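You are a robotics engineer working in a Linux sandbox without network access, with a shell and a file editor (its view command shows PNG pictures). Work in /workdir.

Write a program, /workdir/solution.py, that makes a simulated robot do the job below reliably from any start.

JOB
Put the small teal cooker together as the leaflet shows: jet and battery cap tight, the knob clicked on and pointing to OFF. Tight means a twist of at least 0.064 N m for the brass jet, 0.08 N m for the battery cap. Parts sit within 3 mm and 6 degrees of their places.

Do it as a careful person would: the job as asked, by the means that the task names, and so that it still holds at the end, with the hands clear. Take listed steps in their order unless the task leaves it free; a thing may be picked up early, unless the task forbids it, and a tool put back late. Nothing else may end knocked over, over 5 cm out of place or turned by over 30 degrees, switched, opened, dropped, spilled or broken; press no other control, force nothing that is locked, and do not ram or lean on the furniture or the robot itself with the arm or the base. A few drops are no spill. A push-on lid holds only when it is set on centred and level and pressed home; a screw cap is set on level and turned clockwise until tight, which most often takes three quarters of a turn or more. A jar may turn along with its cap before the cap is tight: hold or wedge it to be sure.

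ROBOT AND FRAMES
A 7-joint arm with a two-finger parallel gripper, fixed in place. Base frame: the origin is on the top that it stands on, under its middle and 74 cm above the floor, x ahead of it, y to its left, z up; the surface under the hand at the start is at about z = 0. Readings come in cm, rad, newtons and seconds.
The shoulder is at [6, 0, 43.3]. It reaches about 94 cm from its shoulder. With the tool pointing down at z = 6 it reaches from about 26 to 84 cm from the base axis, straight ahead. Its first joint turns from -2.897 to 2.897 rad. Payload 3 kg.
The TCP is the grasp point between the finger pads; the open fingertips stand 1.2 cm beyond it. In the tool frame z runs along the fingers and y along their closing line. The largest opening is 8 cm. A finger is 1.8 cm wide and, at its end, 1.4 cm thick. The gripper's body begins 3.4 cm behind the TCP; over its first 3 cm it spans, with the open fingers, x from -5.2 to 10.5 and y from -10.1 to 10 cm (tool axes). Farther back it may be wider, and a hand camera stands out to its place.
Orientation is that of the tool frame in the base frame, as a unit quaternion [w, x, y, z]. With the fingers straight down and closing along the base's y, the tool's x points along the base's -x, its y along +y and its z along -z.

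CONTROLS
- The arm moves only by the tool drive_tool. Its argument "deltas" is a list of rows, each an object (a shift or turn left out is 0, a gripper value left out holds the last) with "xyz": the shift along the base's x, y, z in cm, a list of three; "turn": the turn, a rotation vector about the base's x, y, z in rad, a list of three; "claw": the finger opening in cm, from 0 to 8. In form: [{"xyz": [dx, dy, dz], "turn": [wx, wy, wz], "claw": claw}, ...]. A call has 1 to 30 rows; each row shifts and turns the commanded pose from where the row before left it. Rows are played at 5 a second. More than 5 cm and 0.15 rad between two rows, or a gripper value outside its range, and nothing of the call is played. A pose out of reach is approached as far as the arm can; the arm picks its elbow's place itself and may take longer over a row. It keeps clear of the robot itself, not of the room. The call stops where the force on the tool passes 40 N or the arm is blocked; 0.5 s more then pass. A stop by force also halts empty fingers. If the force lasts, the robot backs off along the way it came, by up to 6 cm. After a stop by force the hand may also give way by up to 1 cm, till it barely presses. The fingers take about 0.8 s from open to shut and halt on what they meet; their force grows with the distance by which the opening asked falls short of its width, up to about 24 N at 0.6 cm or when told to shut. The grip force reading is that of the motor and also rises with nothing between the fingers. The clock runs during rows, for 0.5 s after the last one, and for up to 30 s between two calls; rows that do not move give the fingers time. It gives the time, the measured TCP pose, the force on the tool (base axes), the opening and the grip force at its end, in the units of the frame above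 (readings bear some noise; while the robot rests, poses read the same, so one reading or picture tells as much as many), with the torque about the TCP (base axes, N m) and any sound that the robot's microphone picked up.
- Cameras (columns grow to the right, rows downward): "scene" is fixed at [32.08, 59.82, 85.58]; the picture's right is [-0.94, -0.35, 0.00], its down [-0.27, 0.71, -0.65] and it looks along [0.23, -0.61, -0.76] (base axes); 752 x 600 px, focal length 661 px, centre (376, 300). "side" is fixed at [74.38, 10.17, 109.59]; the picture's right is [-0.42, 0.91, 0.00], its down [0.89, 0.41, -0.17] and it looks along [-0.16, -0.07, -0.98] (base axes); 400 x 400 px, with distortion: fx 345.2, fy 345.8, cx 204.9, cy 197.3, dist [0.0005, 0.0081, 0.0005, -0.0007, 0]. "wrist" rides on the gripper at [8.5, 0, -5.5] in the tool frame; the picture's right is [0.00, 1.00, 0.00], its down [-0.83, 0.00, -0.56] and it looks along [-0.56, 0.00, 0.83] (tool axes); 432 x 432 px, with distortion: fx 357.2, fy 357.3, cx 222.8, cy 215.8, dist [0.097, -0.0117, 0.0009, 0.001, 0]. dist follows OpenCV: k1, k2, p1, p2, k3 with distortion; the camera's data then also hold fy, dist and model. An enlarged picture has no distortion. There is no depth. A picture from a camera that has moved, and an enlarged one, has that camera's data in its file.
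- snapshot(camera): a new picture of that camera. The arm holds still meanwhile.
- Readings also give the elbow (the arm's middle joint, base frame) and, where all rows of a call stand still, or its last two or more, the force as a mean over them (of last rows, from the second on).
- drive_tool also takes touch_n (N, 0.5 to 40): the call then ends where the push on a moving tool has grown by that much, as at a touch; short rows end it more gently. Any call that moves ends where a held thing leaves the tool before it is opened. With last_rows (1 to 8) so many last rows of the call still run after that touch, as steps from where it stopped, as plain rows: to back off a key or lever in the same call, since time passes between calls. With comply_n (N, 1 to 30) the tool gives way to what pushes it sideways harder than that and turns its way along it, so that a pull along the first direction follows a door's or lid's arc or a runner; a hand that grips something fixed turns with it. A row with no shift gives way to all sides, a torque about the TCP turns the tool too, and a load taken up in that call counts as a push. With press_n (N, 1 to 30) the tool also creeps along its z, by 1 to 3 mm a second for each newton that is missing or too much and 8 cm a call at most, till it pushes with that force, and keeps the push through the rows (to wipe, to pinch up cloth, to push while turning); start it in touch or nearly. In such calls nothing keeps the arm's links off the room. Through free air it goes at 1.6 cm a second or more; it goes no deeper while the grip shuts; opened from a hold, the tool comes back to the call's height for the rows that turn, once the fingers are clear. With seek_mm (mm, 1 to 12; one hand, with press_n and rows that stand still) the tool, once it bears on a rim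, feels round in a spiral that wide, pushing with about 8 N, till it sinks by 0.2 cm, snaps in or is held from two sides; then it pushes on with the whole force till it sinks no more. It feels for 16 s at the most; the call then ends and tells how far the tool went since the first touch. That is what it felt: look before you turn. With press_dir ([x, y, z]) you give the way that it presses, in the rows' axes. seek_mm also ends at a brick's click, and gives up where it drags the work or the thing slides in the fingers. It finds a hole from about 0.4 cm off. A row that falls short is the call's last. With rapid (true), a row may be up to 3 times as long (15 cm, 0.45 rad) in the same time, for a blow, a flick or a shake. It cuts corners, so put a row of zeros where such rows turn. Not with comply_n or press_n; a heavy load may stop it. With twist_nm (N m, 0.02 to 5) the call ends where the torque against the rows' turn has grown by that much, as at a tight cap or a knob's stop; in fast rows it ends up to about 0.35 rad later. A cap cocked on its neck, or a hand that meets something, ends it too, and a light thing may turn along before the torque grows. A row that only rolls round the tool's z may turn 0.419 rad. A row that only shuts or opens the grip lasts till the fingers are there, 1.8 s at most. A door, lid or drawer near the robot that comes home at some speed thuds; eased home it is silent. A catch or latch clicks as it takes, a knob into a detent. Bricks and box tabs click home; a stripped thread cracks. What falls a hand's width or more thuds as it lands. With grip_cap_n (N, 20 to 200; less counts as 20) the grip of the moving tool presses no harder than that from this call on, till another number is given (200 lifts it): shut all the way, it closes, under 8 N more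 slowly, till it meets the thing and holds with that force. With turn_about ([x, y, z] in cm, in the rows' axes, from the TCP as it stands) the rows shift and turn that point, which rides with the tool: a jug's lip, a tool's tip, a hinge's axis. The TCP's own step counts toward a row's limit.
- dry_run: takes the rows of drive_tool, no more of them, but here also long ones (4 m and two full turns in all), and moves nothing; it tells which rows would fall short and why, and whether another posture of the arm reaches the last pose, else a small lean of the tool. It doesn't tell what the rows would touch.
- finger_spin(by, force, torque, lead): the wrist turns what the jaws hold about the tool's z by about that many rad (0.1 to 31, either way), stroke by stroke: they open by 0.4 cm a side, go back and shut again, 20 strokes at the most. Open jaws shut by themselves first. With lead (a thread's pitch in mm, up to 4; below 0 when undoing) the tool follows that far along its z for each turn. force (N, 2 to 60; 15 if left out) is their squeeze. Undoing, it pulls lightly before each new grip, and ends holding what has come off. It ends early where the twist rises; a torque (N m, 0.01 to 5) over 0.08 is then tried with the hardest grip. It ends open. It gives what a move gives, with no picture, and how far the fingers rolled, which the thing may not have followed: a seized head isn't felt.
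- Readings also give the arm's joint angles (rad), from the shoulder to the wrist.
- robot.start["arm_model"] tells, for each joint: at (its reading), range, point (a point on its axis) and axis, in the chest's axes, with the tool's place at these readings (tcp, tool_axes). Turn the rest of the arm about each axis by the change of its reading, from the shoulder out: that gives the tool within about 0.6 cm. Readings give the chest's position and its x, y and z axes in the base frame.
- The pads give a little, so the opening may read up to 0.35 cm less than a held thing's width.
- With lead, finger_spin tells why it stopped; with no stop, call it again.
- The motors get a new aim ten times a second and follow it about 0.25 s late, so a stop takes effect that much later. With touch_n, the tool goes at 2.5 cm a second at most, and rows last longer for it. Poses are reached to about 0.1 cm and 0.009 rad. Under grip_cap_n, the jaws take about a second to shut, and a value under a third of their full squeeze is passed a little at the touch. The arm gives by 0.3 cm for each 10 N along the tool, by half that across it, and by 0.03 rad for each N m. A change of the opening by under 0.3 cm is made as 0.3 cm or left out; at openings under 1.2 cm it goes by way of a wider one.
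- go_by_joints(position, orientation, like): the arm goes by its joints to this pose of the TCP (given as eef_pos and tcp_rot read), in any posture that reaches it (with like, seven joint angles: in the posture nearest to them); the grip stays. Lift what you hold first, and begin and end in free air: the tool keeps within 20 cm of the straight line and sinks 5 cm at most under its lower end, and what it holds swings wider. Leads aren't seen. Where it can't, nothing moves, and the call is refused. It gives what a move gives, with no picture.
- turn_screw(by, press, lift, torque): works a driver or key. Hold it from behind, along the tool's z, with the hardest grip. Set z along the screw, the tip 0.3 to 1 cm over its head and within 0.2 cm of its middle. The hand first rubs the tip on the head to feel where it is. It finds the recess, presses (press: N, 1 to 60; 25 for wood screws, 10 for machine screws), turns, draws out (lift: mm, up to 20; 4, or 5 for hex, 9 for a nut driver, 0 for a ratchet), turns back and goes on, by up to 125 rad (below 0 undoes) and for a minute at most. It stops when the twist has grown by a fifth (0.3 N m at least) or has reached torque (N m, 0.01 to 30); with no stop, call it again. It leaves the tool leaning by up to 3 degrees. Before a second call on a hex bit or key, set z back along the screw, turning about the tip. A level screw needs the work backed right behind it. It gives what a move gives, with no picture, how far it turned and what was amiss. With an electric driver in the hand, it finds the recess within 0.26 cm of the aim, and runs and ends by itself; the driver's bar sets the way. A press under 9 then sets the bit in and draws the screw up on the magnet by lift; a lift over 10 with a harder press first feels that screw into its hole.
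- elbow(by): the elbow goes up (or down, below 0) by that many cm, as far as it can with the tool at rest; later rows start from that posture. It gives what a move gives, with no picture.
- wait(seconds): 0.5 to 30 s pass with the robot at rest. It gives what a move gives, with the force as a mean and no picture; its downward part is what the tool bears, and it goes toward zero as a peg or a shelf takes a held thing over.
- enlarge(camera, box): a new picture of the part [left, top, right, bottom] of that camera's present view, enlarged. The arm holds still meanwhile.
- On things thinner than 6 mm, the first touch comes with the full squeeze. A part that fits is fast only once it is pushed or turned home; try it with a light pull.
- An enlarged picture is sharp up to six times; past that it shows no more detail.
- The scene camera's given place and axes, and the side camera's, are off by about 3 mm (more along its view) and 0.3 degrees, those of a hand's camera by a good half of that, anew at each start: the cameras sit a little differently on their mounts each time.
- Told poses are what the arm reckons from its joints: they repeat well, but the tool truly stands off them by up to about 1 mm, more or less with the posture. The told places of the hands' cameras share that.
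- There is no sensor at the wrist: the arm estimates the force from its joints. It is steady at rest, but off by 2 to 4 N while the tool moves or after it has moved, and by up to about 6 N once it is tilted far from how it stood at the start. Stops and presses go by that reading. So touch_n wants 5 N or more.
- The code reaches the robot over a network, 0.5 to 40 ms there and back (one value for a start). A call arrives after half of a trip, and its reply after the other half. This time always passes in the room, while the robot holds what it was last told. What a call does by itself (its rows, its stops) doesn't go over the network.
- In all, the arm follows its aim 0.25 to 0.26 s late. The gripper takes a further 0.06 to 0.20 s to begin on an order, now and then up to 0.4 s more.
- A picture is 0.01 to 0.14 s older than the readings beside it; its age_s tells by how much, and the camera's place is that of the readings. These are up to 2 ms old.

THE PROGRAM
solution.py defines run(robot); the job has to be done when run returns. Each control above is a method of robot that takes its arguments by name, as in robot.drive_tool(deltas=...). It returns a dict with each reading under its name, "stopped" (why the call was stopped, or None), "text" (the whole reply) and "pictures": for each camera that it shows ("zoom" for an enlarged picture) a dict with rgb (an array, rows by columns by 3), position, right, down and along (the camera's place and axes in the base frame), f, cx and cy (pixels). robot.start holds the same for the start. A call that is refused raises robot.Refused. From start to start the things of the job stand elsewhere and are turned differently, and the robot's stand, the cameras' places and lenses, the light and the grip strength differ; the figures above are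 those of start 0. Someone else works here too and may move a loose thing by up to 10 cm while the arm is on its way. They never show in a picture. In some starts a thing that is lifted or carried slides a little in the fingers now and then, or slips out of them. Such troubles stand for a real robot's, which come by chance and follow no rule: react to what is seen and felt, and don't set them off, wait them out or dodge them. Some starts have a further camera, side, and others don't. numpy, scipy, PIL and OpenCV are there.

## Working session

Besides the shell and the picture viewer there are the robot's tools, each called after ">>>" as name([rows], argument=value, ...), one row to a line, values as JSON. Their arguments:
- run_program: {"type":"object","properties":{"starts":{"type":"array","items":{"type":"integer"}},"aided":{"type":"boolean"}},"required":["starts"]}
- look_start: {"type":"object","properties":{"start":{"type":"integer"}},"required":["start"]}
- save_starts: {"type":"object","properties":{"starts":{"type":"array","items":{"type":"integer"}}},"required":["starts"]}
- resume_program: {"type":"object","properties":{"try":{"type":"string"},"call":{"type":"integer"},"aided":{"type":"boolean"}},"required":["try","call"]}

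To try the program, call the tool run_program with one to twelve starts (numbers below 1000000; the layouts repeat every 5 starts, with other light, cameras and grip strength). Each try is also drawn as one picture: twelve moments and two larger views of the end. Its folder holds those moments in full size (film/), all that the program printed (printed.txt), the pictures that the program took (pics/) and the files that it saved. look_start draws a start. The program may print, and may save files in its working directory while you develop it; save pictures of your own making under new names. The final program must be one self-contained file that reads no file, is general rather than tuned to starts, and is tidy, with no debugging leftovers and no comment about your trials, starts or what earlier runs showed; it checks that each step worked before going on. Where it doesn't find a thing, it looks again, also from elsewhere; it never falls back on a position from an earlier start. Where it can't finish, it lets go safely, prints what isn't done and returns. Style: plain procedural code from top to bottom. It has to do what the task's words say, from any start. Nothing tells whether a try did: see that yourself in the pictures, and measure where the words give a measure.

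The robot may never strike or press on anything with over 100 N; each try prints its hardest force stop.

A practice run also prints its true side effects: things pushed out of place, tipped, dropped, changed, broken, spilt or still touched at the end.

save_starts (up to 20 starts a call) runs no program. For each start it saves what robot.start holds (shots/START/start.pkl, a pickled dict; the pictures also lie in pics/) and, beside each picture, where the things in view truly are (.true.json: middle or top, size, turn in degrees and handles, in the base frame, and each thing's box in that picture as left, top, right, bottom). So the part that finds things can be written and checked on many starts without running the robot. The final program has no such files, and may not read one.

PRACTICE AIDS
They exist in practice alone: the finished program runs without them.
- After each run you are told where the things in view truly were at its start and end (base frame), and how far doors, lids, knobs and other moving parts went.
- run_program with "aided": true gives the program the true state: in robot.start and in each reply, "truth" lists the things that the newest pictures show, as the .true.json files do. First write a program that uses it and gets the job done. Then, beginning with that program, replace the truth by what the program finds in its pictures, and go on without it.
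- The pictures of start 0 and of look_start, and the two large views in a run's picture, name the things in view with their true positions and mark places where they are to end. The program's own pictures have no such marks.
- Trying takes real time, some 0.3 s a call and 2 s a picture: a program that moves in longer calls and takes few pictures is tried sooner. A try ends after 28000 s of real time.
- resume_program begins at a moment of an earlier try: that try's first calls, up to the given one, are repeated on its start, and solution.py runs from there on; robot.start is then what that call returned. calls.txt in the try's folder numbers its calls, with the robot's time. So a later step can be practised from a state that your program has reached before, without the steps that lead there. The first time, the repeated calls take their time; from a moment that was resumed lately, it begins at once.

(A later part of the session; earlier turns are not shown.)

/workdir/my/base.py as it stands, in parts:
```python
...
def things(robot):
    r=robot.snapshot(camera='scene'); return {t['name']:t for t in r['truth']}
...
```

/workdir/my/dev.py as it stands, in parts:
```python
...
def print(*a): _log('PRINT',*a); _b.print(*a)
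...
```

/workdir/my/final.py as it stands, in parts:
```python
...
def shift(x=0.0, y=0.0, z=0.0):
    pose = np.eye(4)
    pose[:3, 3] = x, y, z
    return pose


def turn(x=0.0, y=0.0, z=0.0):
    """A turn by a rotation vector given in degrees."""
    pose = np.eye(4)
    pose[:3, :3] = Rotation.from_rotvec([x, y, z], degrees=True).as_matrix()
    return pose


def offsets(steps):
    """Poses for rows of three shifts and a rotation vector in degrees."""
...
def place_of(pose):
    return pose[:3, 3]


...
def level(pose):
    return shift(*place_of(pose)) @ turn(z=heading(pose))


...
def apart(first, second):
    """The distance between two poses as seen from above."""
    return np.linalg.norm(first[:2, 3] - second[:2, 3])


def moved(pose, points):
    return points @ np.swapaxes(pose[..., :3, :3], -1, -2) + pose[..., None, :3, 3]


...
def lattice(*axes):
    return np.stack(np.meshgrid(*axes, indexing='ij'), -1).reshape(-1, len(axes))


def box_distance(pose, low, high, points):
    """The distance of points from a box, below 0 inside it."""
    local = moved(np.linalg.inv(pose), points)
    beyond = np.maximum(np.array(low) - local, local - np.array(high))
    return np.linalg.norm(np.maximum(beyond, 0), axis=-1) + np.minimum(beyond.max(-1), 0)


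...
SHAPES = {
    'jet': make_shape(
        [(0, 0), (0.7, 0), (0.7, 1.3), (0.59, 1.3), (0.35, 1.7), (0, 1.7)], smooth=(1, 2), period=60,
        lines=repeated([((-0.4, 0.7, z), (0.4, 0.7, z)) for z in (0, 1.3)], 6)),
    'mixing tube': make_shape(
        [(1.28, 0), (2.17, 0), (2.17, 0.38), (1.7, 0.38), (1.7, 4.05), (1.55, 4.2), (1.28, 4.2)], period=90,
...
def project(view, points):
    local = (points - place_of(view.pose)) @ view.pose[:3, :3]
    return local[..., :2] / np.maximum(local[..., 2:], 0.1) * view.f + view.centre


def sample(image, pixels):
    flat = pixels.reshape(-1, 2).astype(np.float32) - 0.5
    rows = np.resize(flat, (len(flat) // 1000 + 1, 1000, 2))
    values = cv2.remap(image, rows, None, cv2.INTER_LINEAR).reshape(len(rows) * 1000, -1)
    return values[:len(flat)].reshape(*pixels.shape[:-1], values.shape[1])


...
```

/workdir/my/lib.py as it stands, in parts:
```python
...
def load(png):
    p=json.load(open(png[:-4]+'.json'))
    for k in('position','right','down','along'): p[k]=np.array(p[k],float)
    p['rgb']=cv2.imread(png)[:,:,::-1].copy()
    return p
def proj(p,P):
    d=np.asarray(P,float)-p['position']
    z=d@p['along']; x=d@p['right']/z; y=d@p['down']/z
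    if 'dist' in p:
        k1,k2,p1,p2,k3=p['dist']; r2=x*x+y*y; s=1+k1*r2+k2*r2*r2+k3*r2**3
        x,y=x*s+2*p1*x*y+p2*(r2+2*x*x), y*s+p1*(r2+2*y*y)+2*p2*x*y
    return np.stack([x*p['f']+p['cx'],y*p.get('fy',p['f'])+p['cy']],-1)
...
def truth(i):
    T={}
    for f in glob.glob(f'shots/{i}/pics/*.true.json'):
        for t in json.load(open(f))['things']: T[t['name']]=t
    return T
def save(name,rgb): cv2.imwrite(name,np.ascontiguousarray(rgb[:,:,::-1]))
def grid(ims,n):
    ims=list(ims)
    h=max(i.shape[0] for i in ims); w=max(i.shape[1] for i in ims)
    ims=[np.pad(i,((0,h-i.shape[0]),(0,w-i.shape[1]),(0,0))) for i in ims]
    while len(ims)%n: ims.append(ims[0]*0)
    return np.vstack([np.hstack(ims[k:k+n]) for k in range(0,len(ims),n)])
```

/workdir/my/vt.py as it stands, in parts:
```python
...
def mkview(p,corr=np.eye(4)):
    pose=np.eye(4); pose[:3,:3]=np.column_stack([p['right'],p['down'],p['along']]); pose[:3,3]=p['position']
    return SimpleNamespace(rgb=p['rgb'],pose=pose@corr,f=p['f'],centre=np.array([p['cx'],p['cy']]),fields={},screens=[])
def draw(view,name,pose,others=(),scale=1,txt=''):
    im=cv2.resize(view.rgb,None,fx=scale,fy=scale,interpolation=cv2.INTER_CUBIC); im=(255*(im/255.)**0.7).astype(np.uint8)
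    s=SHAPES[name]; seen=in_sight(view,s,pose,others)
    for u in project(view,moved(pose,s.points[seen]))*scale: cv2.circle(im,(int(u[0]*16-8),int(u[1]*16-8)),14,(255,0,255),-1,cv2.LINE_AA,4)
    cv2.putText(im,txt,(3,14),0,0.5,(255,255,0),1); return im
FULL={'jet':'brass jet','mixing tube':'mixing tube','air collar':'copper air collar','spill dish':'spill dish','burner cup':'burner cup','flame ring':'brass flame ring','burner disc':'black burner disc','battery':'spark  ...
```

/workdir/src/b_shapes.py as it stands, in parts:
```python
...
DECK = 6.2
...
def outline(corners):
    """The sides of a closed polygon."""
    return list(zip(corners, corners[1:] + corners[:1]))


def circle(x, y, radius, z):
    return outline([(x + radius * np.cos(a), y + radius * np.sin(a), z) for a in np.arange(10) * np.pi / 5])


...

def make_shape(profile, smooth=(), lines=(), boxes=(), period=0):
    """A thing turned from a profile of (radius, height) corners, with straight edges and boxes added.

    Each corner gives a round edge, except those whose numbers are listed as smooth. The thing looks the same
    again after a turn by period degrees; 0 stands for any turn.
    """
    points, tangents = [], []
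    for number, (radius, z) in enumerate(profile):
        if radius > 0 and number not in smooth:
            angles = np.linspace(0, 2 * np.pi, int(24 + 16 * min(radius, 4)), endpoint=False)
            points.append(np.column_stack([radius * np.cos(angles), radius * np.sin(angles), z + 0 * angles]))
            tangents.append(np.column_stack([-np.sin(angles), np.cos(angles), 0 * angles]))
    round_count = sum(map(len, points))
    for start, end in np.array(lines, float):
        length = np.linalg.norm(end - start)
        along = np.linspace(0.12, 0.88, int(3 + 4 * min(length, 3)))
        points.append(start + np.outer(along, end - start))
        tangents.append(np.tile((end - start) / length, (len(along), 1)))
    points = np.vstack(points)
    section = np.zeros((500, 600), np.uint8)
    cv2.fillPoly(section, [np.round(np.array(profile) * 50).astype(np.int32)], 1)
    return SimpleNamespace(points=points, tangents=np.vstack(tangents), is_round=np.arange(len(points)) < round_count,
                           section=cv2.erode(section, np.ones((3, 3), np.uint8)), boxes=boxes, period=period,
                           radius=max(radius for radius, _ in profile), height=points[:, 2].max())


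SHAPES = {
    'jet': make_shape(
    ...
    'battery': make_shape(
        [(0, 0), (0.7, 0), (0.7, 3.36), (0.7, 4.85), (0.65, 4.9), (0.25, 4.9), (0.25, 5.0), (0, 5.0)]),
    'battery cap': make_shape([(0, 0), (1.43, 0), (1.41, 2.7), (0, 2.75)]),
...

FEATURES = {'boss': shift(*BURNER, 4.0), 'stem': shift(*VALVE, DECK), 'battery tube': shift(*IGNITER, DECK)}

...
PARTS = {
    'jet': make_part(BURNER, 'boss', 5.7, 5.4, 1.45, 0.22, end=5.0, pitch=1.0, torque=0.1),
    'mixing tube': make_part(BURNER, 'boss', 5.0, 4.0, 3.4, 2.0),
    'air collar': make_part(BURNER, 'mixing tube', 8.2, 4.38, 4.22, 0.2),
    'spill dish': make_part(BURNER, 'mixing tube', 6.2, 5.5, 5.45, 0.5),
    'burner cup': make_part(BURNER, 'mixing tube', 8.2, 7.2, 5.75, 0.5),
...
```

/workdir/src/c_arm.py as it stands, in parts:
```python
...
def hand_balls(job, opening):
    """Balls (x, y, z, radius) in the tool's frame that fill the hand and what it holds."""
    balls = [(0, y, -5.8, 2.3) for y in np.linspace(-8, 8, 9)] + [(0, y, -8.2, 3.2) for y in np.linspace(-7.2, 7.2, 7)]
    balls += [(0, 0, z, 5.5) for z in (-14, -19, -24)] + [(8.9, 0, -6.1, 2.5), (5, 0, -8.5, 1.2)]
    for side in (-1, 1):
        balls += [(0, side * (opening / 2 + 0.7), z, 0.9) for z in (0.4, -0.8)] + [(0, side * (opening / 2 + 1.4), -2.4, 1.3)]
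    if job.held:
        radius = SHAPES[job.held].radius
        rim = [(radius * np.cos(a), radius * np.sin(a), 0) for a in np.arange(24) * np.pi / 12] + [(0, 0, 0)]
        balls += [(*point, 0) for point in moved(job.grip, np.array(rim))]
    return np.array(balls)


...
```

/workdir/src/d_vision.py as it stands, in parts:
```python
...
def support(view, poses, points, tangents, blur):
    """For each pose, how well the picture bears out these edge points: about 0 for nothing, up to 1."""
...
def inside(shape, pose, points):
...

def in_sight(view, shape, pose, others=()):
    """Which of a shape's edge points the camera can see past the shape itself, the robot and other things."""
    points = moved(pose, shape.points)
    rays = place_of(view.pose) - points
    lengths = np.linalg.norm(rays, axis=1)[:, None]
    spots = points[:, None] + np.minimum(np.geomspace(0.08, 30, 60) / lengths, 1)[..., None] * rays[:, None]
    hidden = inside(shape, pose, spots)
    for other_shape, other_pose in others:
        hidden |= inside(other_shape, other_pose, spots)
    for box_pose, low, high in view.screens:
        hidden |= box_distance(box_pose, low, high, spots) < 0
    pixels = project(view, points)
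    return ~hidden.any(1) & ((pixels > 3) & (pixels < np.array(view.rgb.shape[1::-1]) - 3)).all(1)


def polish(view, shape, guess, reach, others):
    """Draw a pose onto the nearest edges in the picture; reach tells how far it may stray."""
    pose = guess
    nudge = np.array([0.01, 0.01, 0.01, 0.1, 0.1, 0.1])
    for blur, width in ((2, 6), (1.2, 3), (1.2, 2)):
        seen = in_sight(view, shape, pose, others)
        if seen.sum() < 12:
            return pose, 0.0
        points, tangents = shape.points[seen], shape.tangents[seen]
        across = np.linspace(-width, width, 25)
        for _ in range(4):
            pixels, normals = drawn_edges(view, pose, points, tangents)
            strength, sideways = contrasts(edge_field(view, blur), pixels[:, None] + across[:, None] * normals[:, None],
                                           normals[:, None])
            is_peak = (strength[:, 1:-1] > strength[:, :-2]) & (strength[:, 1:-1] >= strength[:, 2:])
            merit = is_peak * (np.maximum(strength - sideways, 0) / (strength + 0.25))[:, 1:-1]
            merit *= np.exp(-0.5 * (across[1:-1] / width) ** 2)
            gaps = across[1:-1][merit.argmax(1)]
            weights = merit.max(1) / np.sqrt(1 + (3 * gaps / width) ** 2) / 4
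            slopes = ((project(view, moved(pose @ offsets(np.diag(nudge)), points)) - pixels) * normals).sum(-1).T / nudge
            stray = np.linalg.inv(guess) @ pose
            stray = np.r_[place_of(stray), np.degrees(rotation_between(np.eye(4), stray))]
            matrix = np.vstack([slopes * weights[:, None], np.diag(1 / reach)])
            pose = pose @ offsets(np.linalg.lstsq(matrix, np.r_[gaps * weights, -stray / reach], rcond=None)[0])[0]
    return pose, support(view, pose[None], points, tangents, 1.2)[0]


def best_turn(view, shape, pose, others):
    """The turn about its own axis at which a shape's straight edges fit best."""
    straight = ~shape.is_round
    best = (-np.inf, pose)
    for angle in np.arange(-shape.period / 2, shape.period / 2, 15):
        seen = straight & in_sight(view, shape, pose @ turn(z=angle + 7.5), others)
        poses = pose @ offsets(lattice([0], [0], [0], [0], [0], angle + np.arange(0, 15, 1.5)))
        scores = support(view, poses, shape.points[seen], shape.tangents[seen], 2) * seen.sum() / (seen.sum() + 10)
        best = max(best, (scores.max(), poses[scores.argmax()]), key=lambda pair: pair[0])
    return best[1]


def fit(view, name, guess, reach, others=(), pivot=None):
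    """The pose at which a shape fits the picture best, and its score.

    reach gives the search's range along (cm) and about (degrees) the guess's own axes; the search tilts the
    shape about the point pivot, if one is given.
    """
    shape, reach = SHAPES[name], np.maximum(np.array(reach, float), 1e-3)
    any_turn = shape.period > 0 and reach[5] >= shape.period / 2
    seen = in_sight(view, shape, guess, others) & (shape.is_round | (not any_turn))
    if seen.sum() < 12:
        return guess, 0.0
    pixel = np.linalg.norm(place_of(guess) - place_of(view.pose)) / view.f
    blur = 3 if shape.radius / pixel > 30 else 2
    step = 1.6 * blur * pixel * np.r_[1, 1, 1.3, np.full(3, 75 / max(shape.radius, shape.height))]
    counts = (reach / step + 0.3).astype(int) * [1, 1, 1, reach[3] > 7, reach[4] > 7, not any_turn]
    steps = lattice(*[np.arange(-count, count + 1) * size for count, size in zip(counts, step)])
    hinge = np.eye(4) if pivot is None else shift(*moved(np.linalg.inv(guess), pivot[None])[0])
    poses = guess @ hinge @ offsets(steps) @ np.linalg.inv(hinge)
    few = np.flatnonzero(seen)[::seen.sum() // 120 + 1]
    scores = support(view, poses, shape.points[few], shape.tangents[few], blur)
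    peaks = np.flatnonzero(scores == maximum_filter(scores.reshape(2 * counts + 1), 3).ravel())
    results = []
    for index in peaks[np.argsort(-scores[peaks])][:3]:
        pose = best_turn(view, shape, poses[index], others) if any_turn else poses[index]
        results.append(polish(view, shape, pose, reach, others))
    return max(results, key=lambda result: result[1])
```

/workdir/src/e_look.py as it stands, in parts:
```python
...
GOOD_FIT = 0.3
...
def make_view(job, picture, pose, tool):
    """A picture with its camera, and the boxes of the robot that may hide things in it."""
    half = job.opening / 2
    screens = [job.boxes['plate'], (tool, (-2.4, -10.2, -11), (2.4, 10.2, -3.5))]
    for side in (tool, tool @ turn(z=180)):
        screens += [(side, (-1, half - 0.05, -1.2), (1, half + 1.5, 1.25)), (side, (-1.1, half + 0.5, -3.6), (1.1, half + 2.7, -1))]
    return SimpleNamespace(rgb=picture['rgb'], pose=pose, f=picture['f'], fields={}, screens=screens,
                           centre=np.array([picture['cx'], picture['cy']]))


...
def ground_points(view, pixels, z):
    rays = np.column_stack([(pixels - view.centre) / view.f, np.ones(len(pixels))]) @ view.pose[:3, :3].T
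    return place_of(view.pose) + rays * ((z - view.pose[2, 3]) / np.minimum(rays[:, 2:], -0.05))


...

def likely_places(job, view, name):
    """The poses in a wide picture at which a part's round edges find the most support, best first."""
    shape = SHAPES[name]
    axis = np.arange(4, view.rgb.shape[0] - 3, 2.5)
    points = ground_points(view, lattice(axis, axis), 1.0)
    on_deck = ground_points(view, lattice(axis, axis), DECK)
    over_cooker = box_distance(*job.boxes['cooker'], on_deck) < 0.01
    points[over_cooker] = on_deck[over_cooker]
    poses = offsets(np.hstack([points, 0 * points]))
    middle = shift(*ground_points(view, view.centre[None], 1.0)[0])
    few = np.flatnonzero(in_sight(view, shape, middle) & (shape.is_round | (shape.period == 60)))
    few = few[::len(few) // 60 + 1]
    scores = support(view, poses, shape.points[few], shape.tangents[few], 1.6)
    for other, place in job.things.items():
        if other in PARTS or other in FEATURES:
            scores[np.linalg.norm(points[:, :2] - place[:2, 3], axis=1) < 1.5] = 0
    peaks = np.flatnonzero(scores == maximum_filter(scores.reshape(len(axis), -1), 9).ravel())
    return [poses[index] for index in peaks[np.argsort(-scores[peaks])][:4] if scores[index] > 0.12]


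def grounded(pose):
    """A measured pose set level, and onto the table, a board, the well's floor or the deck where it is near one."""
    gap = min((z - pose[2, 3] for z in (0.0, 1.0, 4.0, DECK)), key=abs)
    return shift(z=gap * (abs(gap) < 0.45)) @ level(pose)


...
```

View /workdir/start0/pics/000_scene.png

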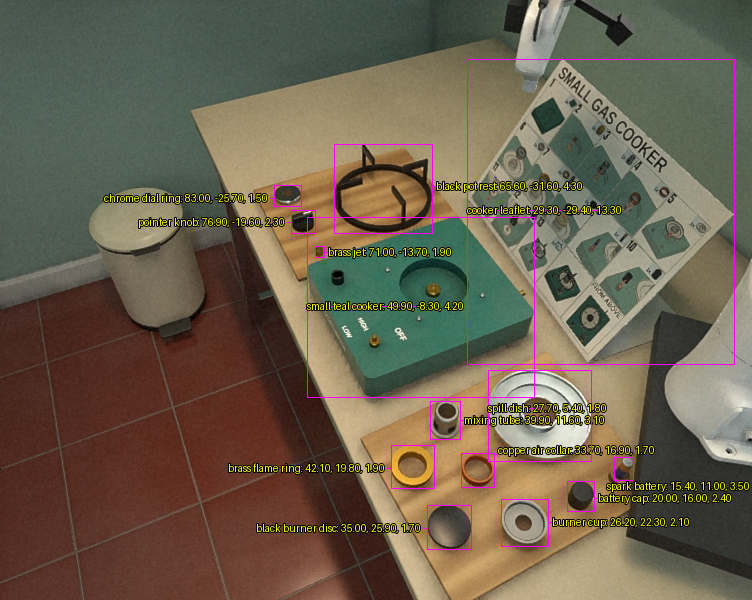

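```bash
cd /workdir && cat >> my/vt.py <<'EOF'
def getview(run,n):
    d=pickle.load(open(glob.glob(f'/workdir/runs/{run}*')[0]+'/v%03d.pkl'%n,'rb'))
    v=SimpleNamespace(rgb=cv2.imdecode(d['png'],1),pose=d['pose'],f=d['f'],centre=d['centre'],screens=d['screens'],fields={},n=n)
    v.d=d
    return v
def fits(run):
    out=[]; f=open(glob.glob(f'/workdir/runs/{run}*')[0]+'/fits.pkl','rb')
    while True:
        try: out.append(pickle.load(f))
        except EOFError: return out
EOF
cat > my/t.py <<'EOF'
exec(open('/workdir/my/vt.py').read())
ims=[cv2.resize(getview('019',n).rgb,None,fx=1.5,fy=1.5,interpolation=cv2.INTER_CUBIC) for n in (10,20)]
save('my/m.png',grid(ims,2))
EOF
python3 my/t.py
```

```text
(no output)
```

View /workdir/my/m.png

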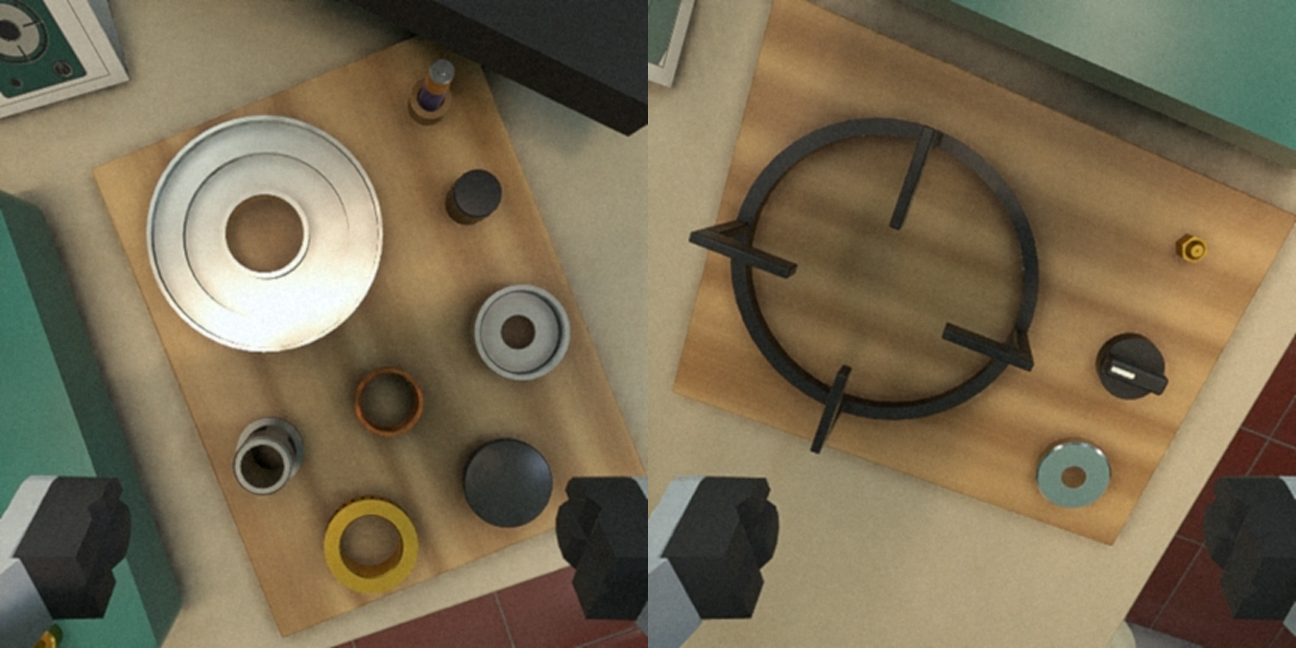

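```bash
cd /workdir && cat > my/t.py <<'EOF'
exec(open('/workdir/my/vt.py').read())
from lib import proj
FACE={'jet':(.47,1.5),'mixing tube':(1.45,4.2),'air collar':(2.0,1.4),'spill dish':(6,.95),'burner cup':(1.8,1.35),'flame ring':(2.45,1.7),'burner disc':(1.5,1.3),'battery':(.45,4.9),'battery cap':(.8,2.7),'dial ring':(1.7,.9),'knob':(1.7,1.28),'pot rest':(8.95,1.0)}
a=np.linspace(0,6.28,40)
R={}
T0=truth(0)
for i in range(5):
    T=truth(i); c=T['small teal cooker']; P=np.linalg.inv(shift(*c['centre'][:2])@turn(z=c['yaw']))
    print(i,' '.join('%s(%.0f,%.0f)'%(n.split()[-1],*moved(P,np.array([T[FULL[n]]['centre']]))[0][:2]) for n in FULL if FULL[n] in T))
for i in range(20):
    T=truth(i)
    for cam in ('scene','side'):
        f=f'shots/{i}/pics/000_{cam}.png'
        try: p=load(f)
        except Exception: continue
        names={t['name'] for t in json.load(open(f[:-4]+'.true.json'))['things']}
        for n,(r,z) in FACE.items():
            if FULL[n] not in names or r<1.45: continue
            t=T[FULL[n]]; c=np.r_[t['centre'][:2],1.0]
            col=np.median(sample(p['rgb'],proj(p,c+np.c_[r*np.cos(a),r*np.sin(a),z+0*a])+.5),0)
            r2=SHAPES[n].radius+.8
            bg=np.median(sample(p['rgb'],proj(p,c+np.c_[r2*np.cos(a),r2*np.sin(a),0*a])+.5),0)
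            R.setdefault(n,[]).append([(col[0]-col[2])/(col[0]+col[2]+10),(col[1]-col[2])/(col[1]+col[2]+10),col.sum()/bg.sum(),(bg[0]-bg[2])/(bg[0]+bg[2]+10)])
for n,v in R.items():
    v=np.array(v); print(n,len(v),*[np.percentile(v[:,k],[5,50,95]) for k in range(4)])
for vn in (10,20):
  v=getview('019',vn)
  for n,(r,z) in FACE.items():
    c=np.r_[T0[FULL[n]]['centre'][:2],1.0]; px=project(v,c+np.c_[r*np.cos(a),r*np.sin(a),z+0*a])
    if px.min()>0 and px.max()<432:
        col=np.median(sample(v.rgb,px),0); r2=SHAPES[n].radius+.8; bg=np.median(sample(v.rgb,project(v,c+np.c_[r2*np.cos(a),r2*np.sin(a),0*a])),0)
        print(n,col,bg,np.array([(col[0]-col[2])/(col[0]+col[2]+10),(col[1]-col[2])/(col[1]+col[2]+10),col.sum()/bg.sum()]))
EOF
python3 my/t.py
```

```text
0 jet(-19,-11) tube(21,-7) collar(29,-7) dish(25,6) cup(38,-6) ring(25,-15) disc(34,-14) battery(38,10) cap(38,3) ring(-36,-10) knob(-27,-11) rest(-27,6)
1 jet(-19,-12) tube(19,-5) collar(28,-4) dish(24,8) cup(37,-2) ring(24,-12) disc(33,-11) battery(36,13) cap(37,6) ring(-36,-13) knob(-27,-13) rest(-28,4)
2 jet(-19,-12) tube(20,-7) collar(28,-7) dish(24,6) cup(37,-5) ring(24,-15) disc(34,-14) battery(37,10) cap(37,3) ring(-36,-12) knob(-28,-12) rest(-28,5)
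3 jet(-22,-8) tube(19,-7) collar(27,-7) dish(25,5) cup(36,-7) ring(22,-15) disc(31,-16) battery(39,8) cap(38,1) ring(-38,-7) knob(-30,-8) rest(-29,9)
4 jet(-19,-12) tube(20,-7) collar(28,-6) dish(24,6) cup(37,-5) ring(24,-14) disc(33,-13) battery(37,11) cap(37,4) ring(-36,-12) knob(-27,-12) rest(-28,5)
mixing tube 40 [0.07 0.16 0.29] [0.05 0.1  0.17] [0.55 0.91 1.05] [-0.12  0.29  0.34]
air collar 40 [0.32 0.44 0.72] [0.19 0.25 0.48] [0.47 0.76 1.  ] [0.26 0.34 0.38]
spill dish 40 [-0.    0.05  0.12] [0.01 0.05 0.07] [1.01 1.5  1.96] [0.02 0.28 0.32]
burner cup 40 [0.01 0.05 0.23] [0.01 0.04 0.15] [0.64 1.15 1.33] [0.21 0.28 0.32]
flame ring 40 [0.39 0.49 0.57] [0.25 0.38 0.48] [0.6  1.02 1.37] [0.22 0.33 0.37]
burner disc 40 [-0.02  0.04  0.12] [-0.    0.03  0.07] [0.42 0.55 0.66] [0.24 0.32 0.36]
dial ring 40 [-0.01  0.05  0.16] [0.01 0.06 0.11] [0.45 1.02 2.  ] [0.27 0.32 0.39]
knob 40 [0.09 0.18 0.29] [0.05 0.1  0.15] [0.21 0.47 0.63] [0.27 0.32 0.39]
pot rest 40 [0.08 0.22 0.35] [0.04 0.14 0.24] [0.26 0.5  0.83] [0.26 0.32 0.36]
mixing tube [135.5 133.5 118.5] [121.5 101.   67.5] [0.06 0.06 1.34]
air collar [90.  57.  28.5] [89. 75. 52.] [0.48 0.3  0.81]
spill dish [217. 206. 190.] [133.5 106.5  72. ] [0.06 0.04 1.96]
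burner cup [132. 133. 123.] [115.5  97.5  68.5] [0.03 0.04 1.38]
flame ring [154.5 126.   39. ] [129.5 104.   68. ] [0.57 0.5  1.06]
burner disc [51.5 53.  48.5] [115.   95.   66.5] [0.03 0.04 0.55]
battery [72.5 72.  67.5] [99.5 74.  46. ] [0.03 0.03 0.97]
battery cap [48.5 48.  45. ] [129.5 100.   64. ] [0.03 0.03 0.48]
jet [101.   65.5   5. ] [158. 123.  78.] [0.83 0.75 0.48]
dial ring [109.5 132.  118. ] [161.5 124.5  77. ] [-0.04  0.05  0.99]
knob [56. 52. 45.] [153.5 119.   75.5] [0.1  0.07 0.44]
pot rest [37.  37.5 34. ] [120.5  95.5  62.5] [0.04 0.04 0.39]
```

```bash
cd /workdir && python3 - <<'EOF'
import re
p='src/b_shapes.py'; s=open(p).read()
old=s[s.index('def make_shape('):s.index('SHAPES = {')]
new='''def ring_points(radius, z, count):
    angles = np.arange(count) * 2 * np.pi / count
    return np.column_stack([radius * np.cos(angles), radius * np.sin(angles), np.full(count, z)])


def make_shape(profile, smooth=(), lines=(), boxes=(), period=0):
    """A thing turned from a profile of (radius, height) corners, with straight edges and boxes added.

    Each corner gives a round edge, except those whose numbers are listed as smooth, and each outer wall gives
    points for its silhouette. The thing looks the same again after a turn by period degrees; 0 stands for any turn.
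    """
    edges = []
    for number, ((radius, z), (next_radius, next_z)) in enumerate(outline(profile)):
        if radius > 0 and number not in smooth:
            points = ring_points(radius, z, int(24 + 16 * min(radius, 4)))
            edges += [(point, np.cross([0, 0, 1], point), 'round') for point in points]
            if next_z > z + 0.9 and abs(next_radius - radius) < 0.1:
                edges += [(point, (0, 0, 1), 'wall') for height in np.arange(z + 0.15, next_z - 0.1, 0.2)
                          for point in ring_points(radius, height, 40)]
    for start, end in np.array(lines, float):
        along = np.linspace(0.12, 0.88, int(3 + 4 * min(np.linalg.norm(end - start), 3)))
        edges += [(start + share * (end - start), end - start, 'straight') for share in along]
    points, tangents, kinds = map(np.array, zip(*edges))
    section = np.zeros((500, 600), np.uint8)
    cv2.fillPoly(section, [np.round(np.array(profile) * 50).astype(np.int32)], 1)
    return SimpleNamespace(points=points, tangents=tangents / np.linalg.norm(tangents, axis=1, keepdims=True),
                           is_straight=kinds == 'straight', is_wall=kinds == 'wall', boxes=boxes, period=period,
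                           section=cv2.erode(section, np.ones((3, 3), np.uint8)),
                           radius=max(radius for radius, _ in profile), height=points[:, 2].max())


'''
s=s.replace(old,new)
s=s.replace('''    return outline([(x + radius * np.cos(a), y + radius * np.sin(a), z) for a in np.arange(10) * np.pi / 5])
''','''    return outline(list(ring_points(radius, z, 10) + [x, y, 0]))
''')
# move ring_points before circle
rp=s[s.index('def ring_points('):s.index('def make_shape(')]
s=s.replace(rp,''); s=s.replace('def circle(',rp+'def circle(')
s=s.replace('''FEATURES = {''','''TOP_FACES = {
    'jet': (0.47, 1.5, 'golden'), 'mixing tube': (1.45, 4.2, 'light'), 'air collar': (2.0, 1.4, 'golden'),
    'spill dish': (6.0, 0.95, 'light'), 'burner cup': (1.8, 1.35, 'light'), 'flame ring': (2.45, 1.7, 'golden'),
    'burner disc': (1.5, 1.3, 'dark'), 'battery': (0.45, 4.9, 'grey'), 'battery cap': (0.8, 2.7, 'dark'),
    'dial ring': (1.7, 0.9, 'grey'), 'knob': (1.7, 1.28, 'dark'), 'pot rest': (8.95, 1.0, 'dark'),
}

FEATURES = {''')
open(p,'w').write(s)

p='src/c_arm.py'; s=open(p).read()
s=s.replace('''        radius = SHAPES[job.held].radius
        rim = [(radius * np.cos(a), radius * np.sin(a), 0) for a in np.arange(24) * np.pi / 12] + [(0, 0, 0)]
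        balls += [(*point, 0) for point in moved(job.grip, np.array(rim))]
''','''        balls += [(*point, 0) for point in moved(job.grip, ring_points(SHAPES[job.held].radius, 0, 24))]
''')
open(p,'w').write(s)

p='src/d_vision.py'; s=open(p).read()
old=s[s.index('def in_sight('):s.index('def polish(')]
new='''def in_sight(view, shape, pose, others=()):
    """Which of a shape's edge points the camera can see past the shape itself, the robot and other things."""
    points = moved(pose, shape.points)
    rays = place_of(view.pose) - points
    pixels = project(view, points)
    seen = ((pixels > 3) & (pixels < np.array(view.rgb.shape[1::-1]) - 3)).all(1)
    outward, towards = shape.points[:, :2] @ [1, 1j], (rays @ pose[:3, :2]) @ [1, 1j]
    is_grazed = np.abs(np.abs(np.angle(towards / (outward + 1e-9))) - np.pi / 2) < np.pi / 40
    seen &= ~shape.is_wall | (is_grazed & (np.abs(towards) > 0.25 * np.linalg.norm(rays, axis=1)))
    points, rays = points[seen, None], rays[seen, None]
    spots = points + np.minimum(np.geomspace(0.08, 30, 60) / np.linalg.norm(rays, axis=2), 1)[..., None] * rays
    hidden = inside(shape, pose, spots)
    for other_shape, other_pose in others:
        hidden |= inside(other_shape, other_pose, spots)
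    for box_pose, low, high in view.screens:
        hidden |= box_distance(box_pose, low, high, spots) < 0
    seen[seen] = ~hidden.any(1)
    return seen


'''
s=s.replace(old,new)
s=s.replace('''    straight = ~shape.is_round
''','').replace("seen = straight & in_sight","seen = shape.is_straight & in_sight")
s=s.replace("& (shape.is_round | (not any_turn))","& ~(shape.is_straight & any_turn)")
open(p,'w').write(s)

p='src/e_look.py'; s=open(p).read()
old=s[s.index('def likely_places('):s.index('def grounded(')]
new='''def has_its_tone(view, name, pose):
    """Whether a part's top face shows the colour of its material, as compared with the ground beside it."""
    radius, z, tone = TOP_FACES[name]
    face, ground = (np.median(sample(view.rgb, project(view, moved(pose, ring_points(*ring, 40)))), 0)
                    for ring in ((radius, z), (SHAPES[name].radius + 0.8, 0)))
    warmth, lightness = (face[0] - face[2]) / (face[0] + face[2] + 10), face.sum() / (ground.sum() + 1)
    return {'golden': warmth > 0.25, 'grey': warmth < 0.25, 'light': warmth < 0.25 and lightness > 0.7,
            'dark': warmth < 0.25 and lightness < 1}[tone]


def likely_places(job, view, name):
    """The poses in a wide picture at which a part's round edges find the most support."""
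    shape = SHAPES[name]
    axis = np.arange(4, view.rgb.shape[0] - 3, 2.5)
    pixels = lattice(axis, axis)
    points, on_deck = ground_points(view, pixels, 1.0), ground_points(view, pixels, DECK)
    over_cooker = box_distance(*job.boxes['cooker'], on_deck) < 0.01
    points[over_cooker] = on_deck[over_cooker]
    poses = offsets(np.hstack([points, 0 * points]))
    tiles = (4 * pixels // view.rgb.shape[0]) @ [4, 1]
    open_view = SimpleNamespace(**{**vars(view), 'screens': []})
    scores = np.zeros(len(poses))
    for tile in np.unique(tiles):
        seen = in_sight(open_view, shape, shift(*np.median(points[tiles == tile], 0)))
        few = np.flatnonzero(seen & ~(shape.is_straight & (shape.period > 60)))
        few = few[::len(few) // 50 + 1]
        scores[tiles == tile] = support(view, poses[tiles == tile], shape.points[few], shape.tangents[few], 1.6)
    peaks = np.flatnonzero(scores == maximum_filter(scores.reshape(len(axis), -1), 9).ravel())
    best = [poses[index] for index in peaks[np.argsort(-scores[peaks])][:20] if scores[index] > 0.15]
    return [pose for pose in best if has_its_tone(view, name, pose)][:4]


def overlap(name, pose, other, place):
    """Whether two things would lie in one another."""
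    radii = [SHAPES[thing].radius for thing in (name, other)]
    if 'pot rest' in (name, other):
        return abs(apart(pose, place) - max(radii) + 0.5) < min(radii)
    return apart(pose, place) < 0.8 * sum(radii)


def parts_in(job, view):
    """The loose parts in a wide picture: those fits win that explain the most edges, each place taken once."""
    fits = []
    for name in PARTS:
        for guess in likely_places(job, view, name) if name not in (*job.done, job.held) else []:
            pose, score = fit(view, name, guess, [0.3, 0.3, 0.05, 0.1, 0.1, 180 * bool(SHAPES[name].period)])
            if score > GOOD_FIT and has_its_tone(view, name, pose):
                fits.append(((score - 0.25) * in_sight(view, SHAPES[name], pose).sum(), name, level(pose)))
    found = {}
    fixed = {name: job.things[name] for name in job.done + ['stem', 'battery tube']}
    for _, name, pose in sorted(fits, key=lambda entry: -entry[0]):
        if name not in found and not any(overlap(name, pose, *thing) for thing in {**fixed, **found}.items()):
            found[name] = pose
    return found


'''
s=s.replace(old,new)
open(p,'w').write(s)
EOF
cat > my/t.py <<'EOF'
exec(open('/workdir/my/vt.py').read())
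T=truth(0)
_fit=fit
for vn in [10,20,25,27,29,30,32,34,37,38,40,42,44,46,47,48,49,50,51,52]:
    v=getview('019',vn); job=SimpleNamespace(things=v.d['things'],boxes=v.d['boxes'],done=[],held=None)
    S={}
    def fit(view,name,*a,**k):
        p,s=_fit(view,name,*a,**k); S[name,round(p[0,3],2)]=s; return p,s
    t=time.time(); F=parts_in(job,v)
    o=[]
    for n in PARTS:
        c=np.r_[T[FULL[n]]['centre'][:2],1]; px=project(v,c); vis=px.min()>10 and px.max()<422
        if n in F:
            e=np.linalg.norm(F[n][:2,3]-c[:2]); o.append(('%s:%.2f'%(n.split()[-1],S[n,round(F[n][0,3],2)]))+(' FALSE(%.0f,%.0f)'%tuple(F[n][:2,3]) if e>.6 else ''))
        elif vis: o.append('MISS-'+n.split()[-1])
    print(vn,'%.1fs'%(time.time()-t),*o)
EOF
python3 my/t.py
```

```text
10 6.9s tube:0.47 collar:0.54 dish:0.55 cup:0.70 ring:0.68 disc:0.65 MISS-battery cap:0.69 knob:0.35 FALSE(47,3)
20 5.8s jet:0.45 ring:0.54 knob:0.66 rest:0.53
25 6.4s collar:0.62 dish:0.57 cup:0.47 disc:0.31 FALSE(24,-13) MISS-battery cap:0.70 knob:0.50 FALSE(40,12)
27 6.0s jet:0.49 ring:0.60 knob:0.66 rest:0.55
29 7.1s jet:0.32 FALSE(49,-9) tube:0.63 disc:0.37 FALSE(66,8) battery:0.31 FALSE(62,-5)
30 6.9s tube:0.60 collar:0.72 dish:0.56 cup:0.70 ring:0.47 disc:0.73 MISS-battery cap:0.67
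32 6.8s ring:0.52 knob:0.63 rest:0.55
34 6.9s tube:0.60 collar:0.61 dish:0.51 cup:0.63 ring:0.78 disc:0.73 knob:0.33 FALSE(60,1)
37 7.1s jet:0.43 disc:0.36 FALSE(77,-19) cap:0.39 FALSE(36,-25) MISS-knob rest:0.49
38 6.1s jet:0.43 cap:0.34 FALSE(50,24) ring:0.32 FALSE(80,-10) knob:0.48 FALSE(42,20)
40 6.6s tube:0.57 collar:0.65 dish:0.55 cup:0.70 ring:0.67 disc:0.63 MISS-battery cap:0.69
42 6.2s jet:0.46 disc:0.31 FALSE(91,-28) cap:0.32 FALSE(69,-6) ring:0.66 knob:0.61 rest:0.53
44 7.5s MISS-tube collar:0.72 dish:0.55 cup:0.74 disc:0.40 FALSE(29,-21) battery:0.33 cap:0.67 knob:0.36 FALSE(40,12)
46 6.3s jet:0.42 ring:0.75 knob:0.66 rest:0.63
47 6.9s jet:0.44 MISS-tube disc:0.32 FALSE(72,-3) knob:0.34 FALSE(26,-13)
48 6.9s tube:0.63 MISS-collar dish:0.56 cup:0.73 ring:0.68 disc:0.77 battery:0.36 cap:0.69 knob:0.34 FALSE(4,26)
49 6.4s ring:0.77 knob:0.63 rest:0.53
50 7.1s tube:0.64 collar:0.61 dish:0.53 ring:0.68 disc:0.55 ring:0.51 FALSE(26,22)
51 6.7s jet:0.43 disc:0.44 FALSE(56,-8) ring:0.39 FALSE(80,-30) knob:0.60 rest:0.52
52 6.4s jet:0.47 disc:0.35 FALSE(51,22) cap:0.32 FALSE(76,-17)
```

```bash
cd /workdir && cat > my/t.py <<'EOF'
exec(open('/workdir/my/vt.py').read())
T=truth(0)
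ims=[];ims2=[]
for vn in [10,25,30,40,44,48]:
    v=getview('019',vn); c=np.r_[T['spark battery']['centre'][:2],1]
    p,s=fit(v,'battery',shift(*c),[.3,.3,.05,.1,.1,0]); u=project(v,c+[0,0,2.5]).astype(int)
    print(vn,s,p[:3,3],has_its_tone(v,'battery',p))
    big=np.pad(draw(v,'battery',p,scale=3),((120,120),(120,120),(0,0))); raw=np.pad(cv2.resize(v.rgb,None,fx=3,fy=3,interpolation=cv2.INTER_CUBIC),((120,120),(120,120),(0,0)))
    ims.append(big[3*u[1]+10:3*u[1]+230,3*u[0]+10:3*u[0]+230]); ims2.append(raw[3*u[1]+10:3*u[1]+230,3*u[0]+10:3*u[0]+230])
a=grid(ims2+ims,6)
b=grid([cv2.resize(getview('019',n).rgb,(330,330),interpolation=cv2.INTER_AREA) for n in (25,37,38,44,47,48,50,51)],4)
save('my/m.png',np.vstack([a,b]))
EOF
python3 my/t.py
```

```text
10 0.26555199363270765 [15.46 11.01  1.  ] True
25 0.2805000114859374 [15.43 11.03  1.  ] True
30 0.29476035803772765 [15.45 11.04  1.  ] True
40 0.26808021148834094 [15.41 11.01  1.  ] True
44 0.32864729935641523 [15.42 10.99  1.  ] True
48 0.35639010598753695 [15.46 10.98  1.  ] True
```

View /workdir/my/m.png

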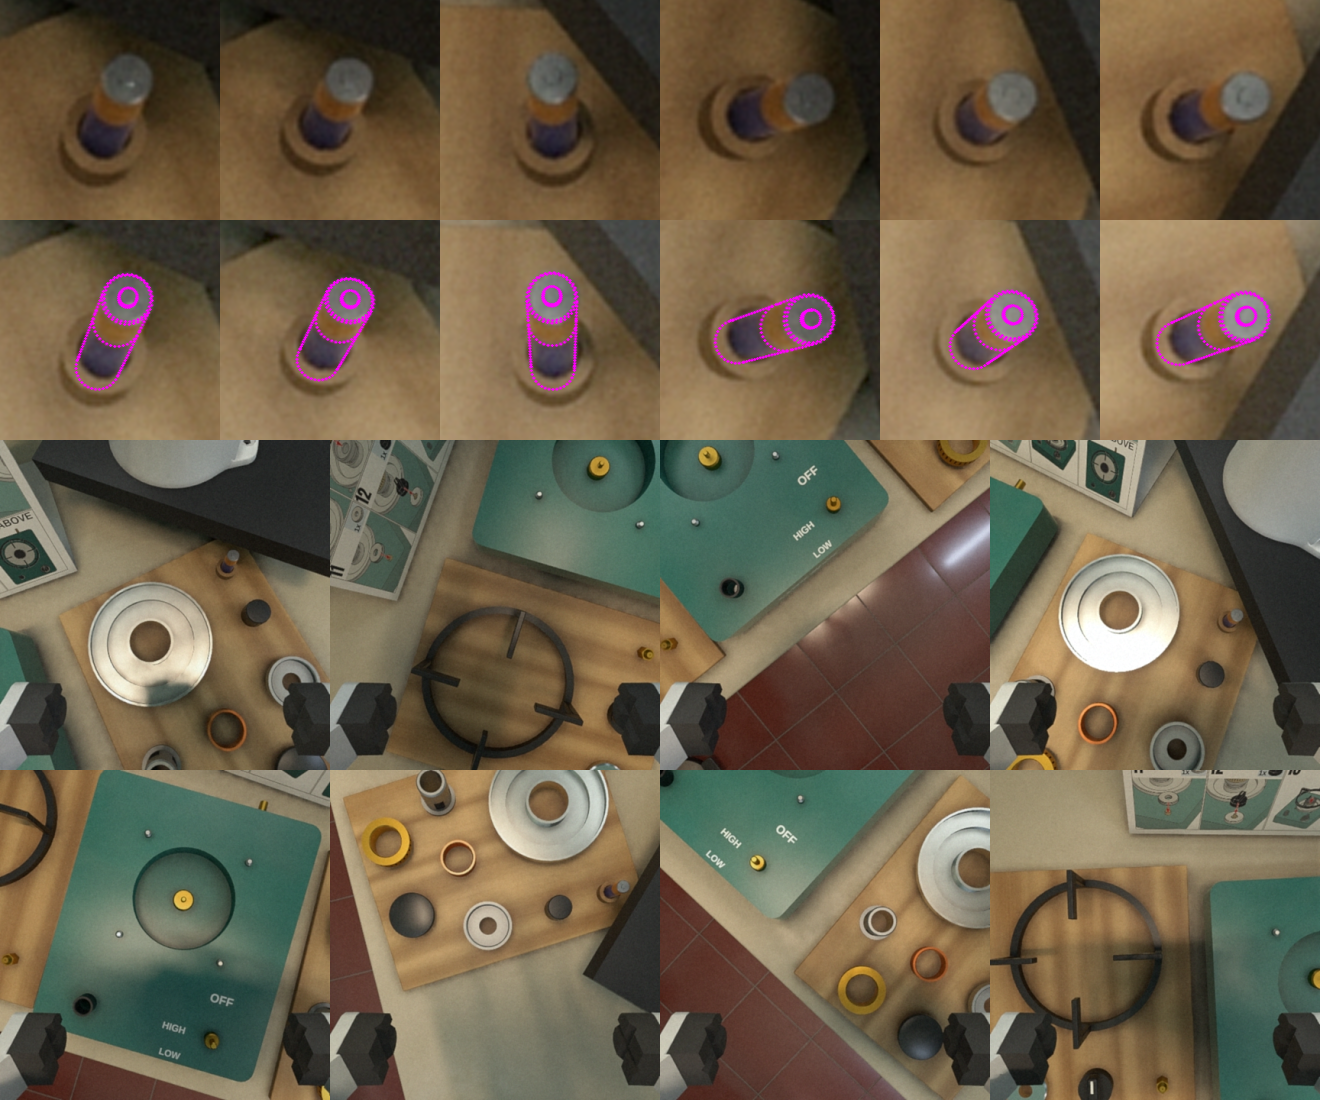

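```bash
cd /workdir && python3 - <<'EOF'
p='src/b_shapes.py'; s=open(p).read()
s=s.replace('''            edges += [(point, np.cross([0, 0, 1], point), 'round') for point in points]
            if next_z > z + 0.9 and abs(next_radius - radius) < 0.1:
                edges += [(point, (0, 0, 1), 'wall') for height in np.arange(z + 0.15, next_z - 0.1, 0.2)
                          for point in ring_points(radius, height, 40)]
''','''            edges += [(point, np.cross([0, 0, 1], point), 'round') for point in points]
        if next_z > z + 0.9 and abs(next_radius - radius) < 0.1 and number + 1 not in smooth:
            edges += [(point, (0, 0, 1), 'wall') for height in np.arange(z + 0.15, next_z - 0.1, 0.15)
                      for point in ring_points(radius, height, 40)]
''')
s=s.replace('''        [(0, 0), (0.7, 0), (0.7, 3.36), (0.7, 4.85), (0.65, 4.9), (0.25, 4.9), (0.25, 5.0), (0, 5.0)]),''',
'''        [(0, 0), (0.7, 0), (0.7, 1.2), (0.7, 3.36), (0.7, 4.87), (0.25, 4.9), (0.25, 5.0), (0, 5.0)], smooth=(1, 2, 5)),''')
open(p,'w').write(s)
p='src/e_look.py'; s=open(p).read()
old=s[s.index('def has_its_tone('):s.index('def likely_places(')]
new='''def oddness(view, name, pose):
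    """What is taken off a fit's score where the part's top face doesn't show the colour of its material."""
    radius, z, tone = TOP_FACES[name]
    face, ground = (np.median(sample(view.rgb, project(view, moved(pose, ring_points(*ring, 40)))), 0)
                    for ring in ((radius, z), (SHAPES[name].radius + 0.8, 0)))
    warmth, lightness = (face[0] - face[2]) / (face[0] + face[2] + 10), face.sum() / (ground.sum() + 1)
    is_right = {'golden': warmth > 0.25, 'grey': warmth < 0.25, 'light': warmth < 0.25 and lightness > 0.7,
                'dark': warmth < 0.25 and lightness < 0.9}[tone]
    return 0.0 if is_right else 0.2


'''
s=s.replace(old,new)
s=s.replace('''    best = [poses[index] for index in peaks[np.argsort(-scores[peaks])][:20] if scores[index] > 0.15]
    return [pose for pose in best if has_its_tone(view, name, pose)][:4]
''','''    peaks = peaks[np.argsort(-scores[peaks])][:20]
    scores = scores[peaks] - [oddness(view, name, pose) for pose in poses[peaks]]
    return [poses[peaks[index]] for index in np.argsort(-scores)[:3] if scores[index] > 0.15]
''')
s=s.replace('''    open_view = SimpleNamespace(**{**vars(view), 'screens': []})
''','').replace("seen = in_sight(open_view, shape, shift(*np.median(points[tiles == tile], 0)))","seen = in_sight(unscreened(view), shape, shift(*np.median(points[tiles == tile], 0)))")
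s=s.replace('''def oddness(''','''def unscreened(view):
    """A view as it would be without the robot in the way and without a border."""
    return SimpleNamespace(**{**vars(view), 'screens': [], 'centre': view.centre + 1000, 'size': view.size + 2000})


def oddness(''')
s=s.replace('''            if score > GOOD_FIT and has_its_tone(view, name, pose):
                fits.append(((score - 0.25) * in_sight(view, SHAPES[name], pose).sum(), name, level(pose)))
''','''            seen, whole = (in_sight(sight, SHAPES[name], pose).sum() for sight in (view, unscreened(view)))
            score = score * min(1, 1.25 * seen / whole) - oddness(view, name, pose)
            if score > GOOD_FIT:
                fits.append(((score - 0.25) * seen, name, level(pose)))
''')
s=s.replace("centre=np.array([picture['cx'], picture['cy']]))","centre=np.array([picture['cx'], picture['cy']]), size=np.array(picture['rgb'].shape[1::-1]))")
open(p,'w').write(s)
p='src/d_vision.py'; s=open(p).read()
s=s.replace("(pixels < np.array(view.rgb.shape[1::-1]) - 3)","(pixels < view.size - 3)")
open(p,'w').write(s)
p='my/vt.py'; s=open(p).read()
s=s.replace("fields={},screens=[])","fields={},screens=[],size=np.array(p['rgb'].shape[1::-1]))").replace("    v.d=d\n","    v.d=d; v.size=np.array(v.rgb.shape[1::-1])\n")
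open(p,'w').write(s)
EOF
cat > my/ts.py <<'EOF'
exec(open('/workdir/my/vt.py').read())
T=truth(0)
_fit=fit
for vn in [10,20,25,27,29,30,32,34,37,38,40,42,44,46,47,48,49,50,51,52]:
    v=getview('019',vn); job=SimpleNamespace(things=v.d['things'],boxes=v.d['boxes'],done=[],held=None)
    S={}
    def fit(view,name,*a,**k):
        p,s=_fit(view,name,*a,**k); S[name,round(p[0,3],2)]=s; return p,s
    t=time.time(); F=parts_in(job,v)
    o=[]
    for n in PARTS:
        c=np.r_[T[FULL[n]]['centre'][:2],1]; px=project(v,c); vis=px.min()>10 and px.max()<422
        if n in F:
            e=np.linalg.norm(F[n][:2,3]-c[:2]); o.append(('%s:%.2f'%(n.split()[-1],S[n,round(F[n][0,3],2)]))+(' FALSE(%.0f,%.0f)'%tuple(F[n][:2,3]) if e>.6 else ''))
        elif vis: o.append('MISS-'+n.split()[-1])
    print(vn,'%.1fs'%(time.time()-t),*o)
EOF
python3 my/ts.py
```

```text
10 6.2s tube:0.46 collar:0.54 dish:0.55 cup:0.70 ring:0.68 disc:0.65 MISS-battery cap:0.69
20 5.6s jet:0.45 ring:0.54 knob:0.66 rest:0.53
25 6.0s collar:0.62 dish:0.57 cup:0.48 disc:0.31 FALSE(24,-13) MISS-battery cap:0.70 knob:0.51 FALSE(40,12)
27 5.8s jet:0.49 ring:0.60 knob:0.66 rest:0.55
29 6.3s jet:0.32 FALSE(49,-9) tube:0.63 disc:0.37 FALSE(66,8) battery:0.36 FALSE(62,-5)
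30 5.8s tube:0.60 collar:0.72 dish:0.56 cup:0.70 ring:0.48 disc:0.73 MISS-battery cap:0.67
32 5.9s ring:0.52 knob:0.63 rest:0.55
34 6.2s tube:0.60 collar:0.61 dish:0.52 cup:0.62 ring:0.78 disc:0.73
37 5.9s jet:0.43 disc:0.36 FALSE(77,-19) battery:0.30 FALSE(37,-27) cap:0.40 FALSE(36,-25) MISS-knob rest:0.49
38 5.3s jet:0.43
40 6.4s tube:0.57 collar:0.65 dish:0.55 cup:0.70 ring:0.67 disc:0.63 MISS-battery cap:0.69
42 6.0s jet:0.46 ring:0.66 knob:0.61 rest:0.53
44 6.1s MISS-tube collar:0.72 dish:0.55 cup:0.74 disc:0.41 FALSE(40,13) MISS-battery cap:0.67
46 5.5s jet:0.42 ring:0.75 knob:0.66 rest:0.63
47 5.8s jet:0.44 MISS-tube battery:0.34 FALSE(53,4)
48 6.0s tube:0.64 collar:0.70 dish:0.56 cup:0.73 ring:0.68 disc:0.77 MISS-battery cap:0.69
49 6.5s ring:0.77 knob:0.63 rest:0.53
50 6.0s tube:0.64 collar:0.61 dish:0.54 ring:0.68 disc:0.55
51 6.0s jet:0.43 disc:0.44 FALSE(56,-8) MISS-ring knob:0.61 rest:0.52
52 6.0s jet:0.47 disc:0.35 FALSE(51,22)
```

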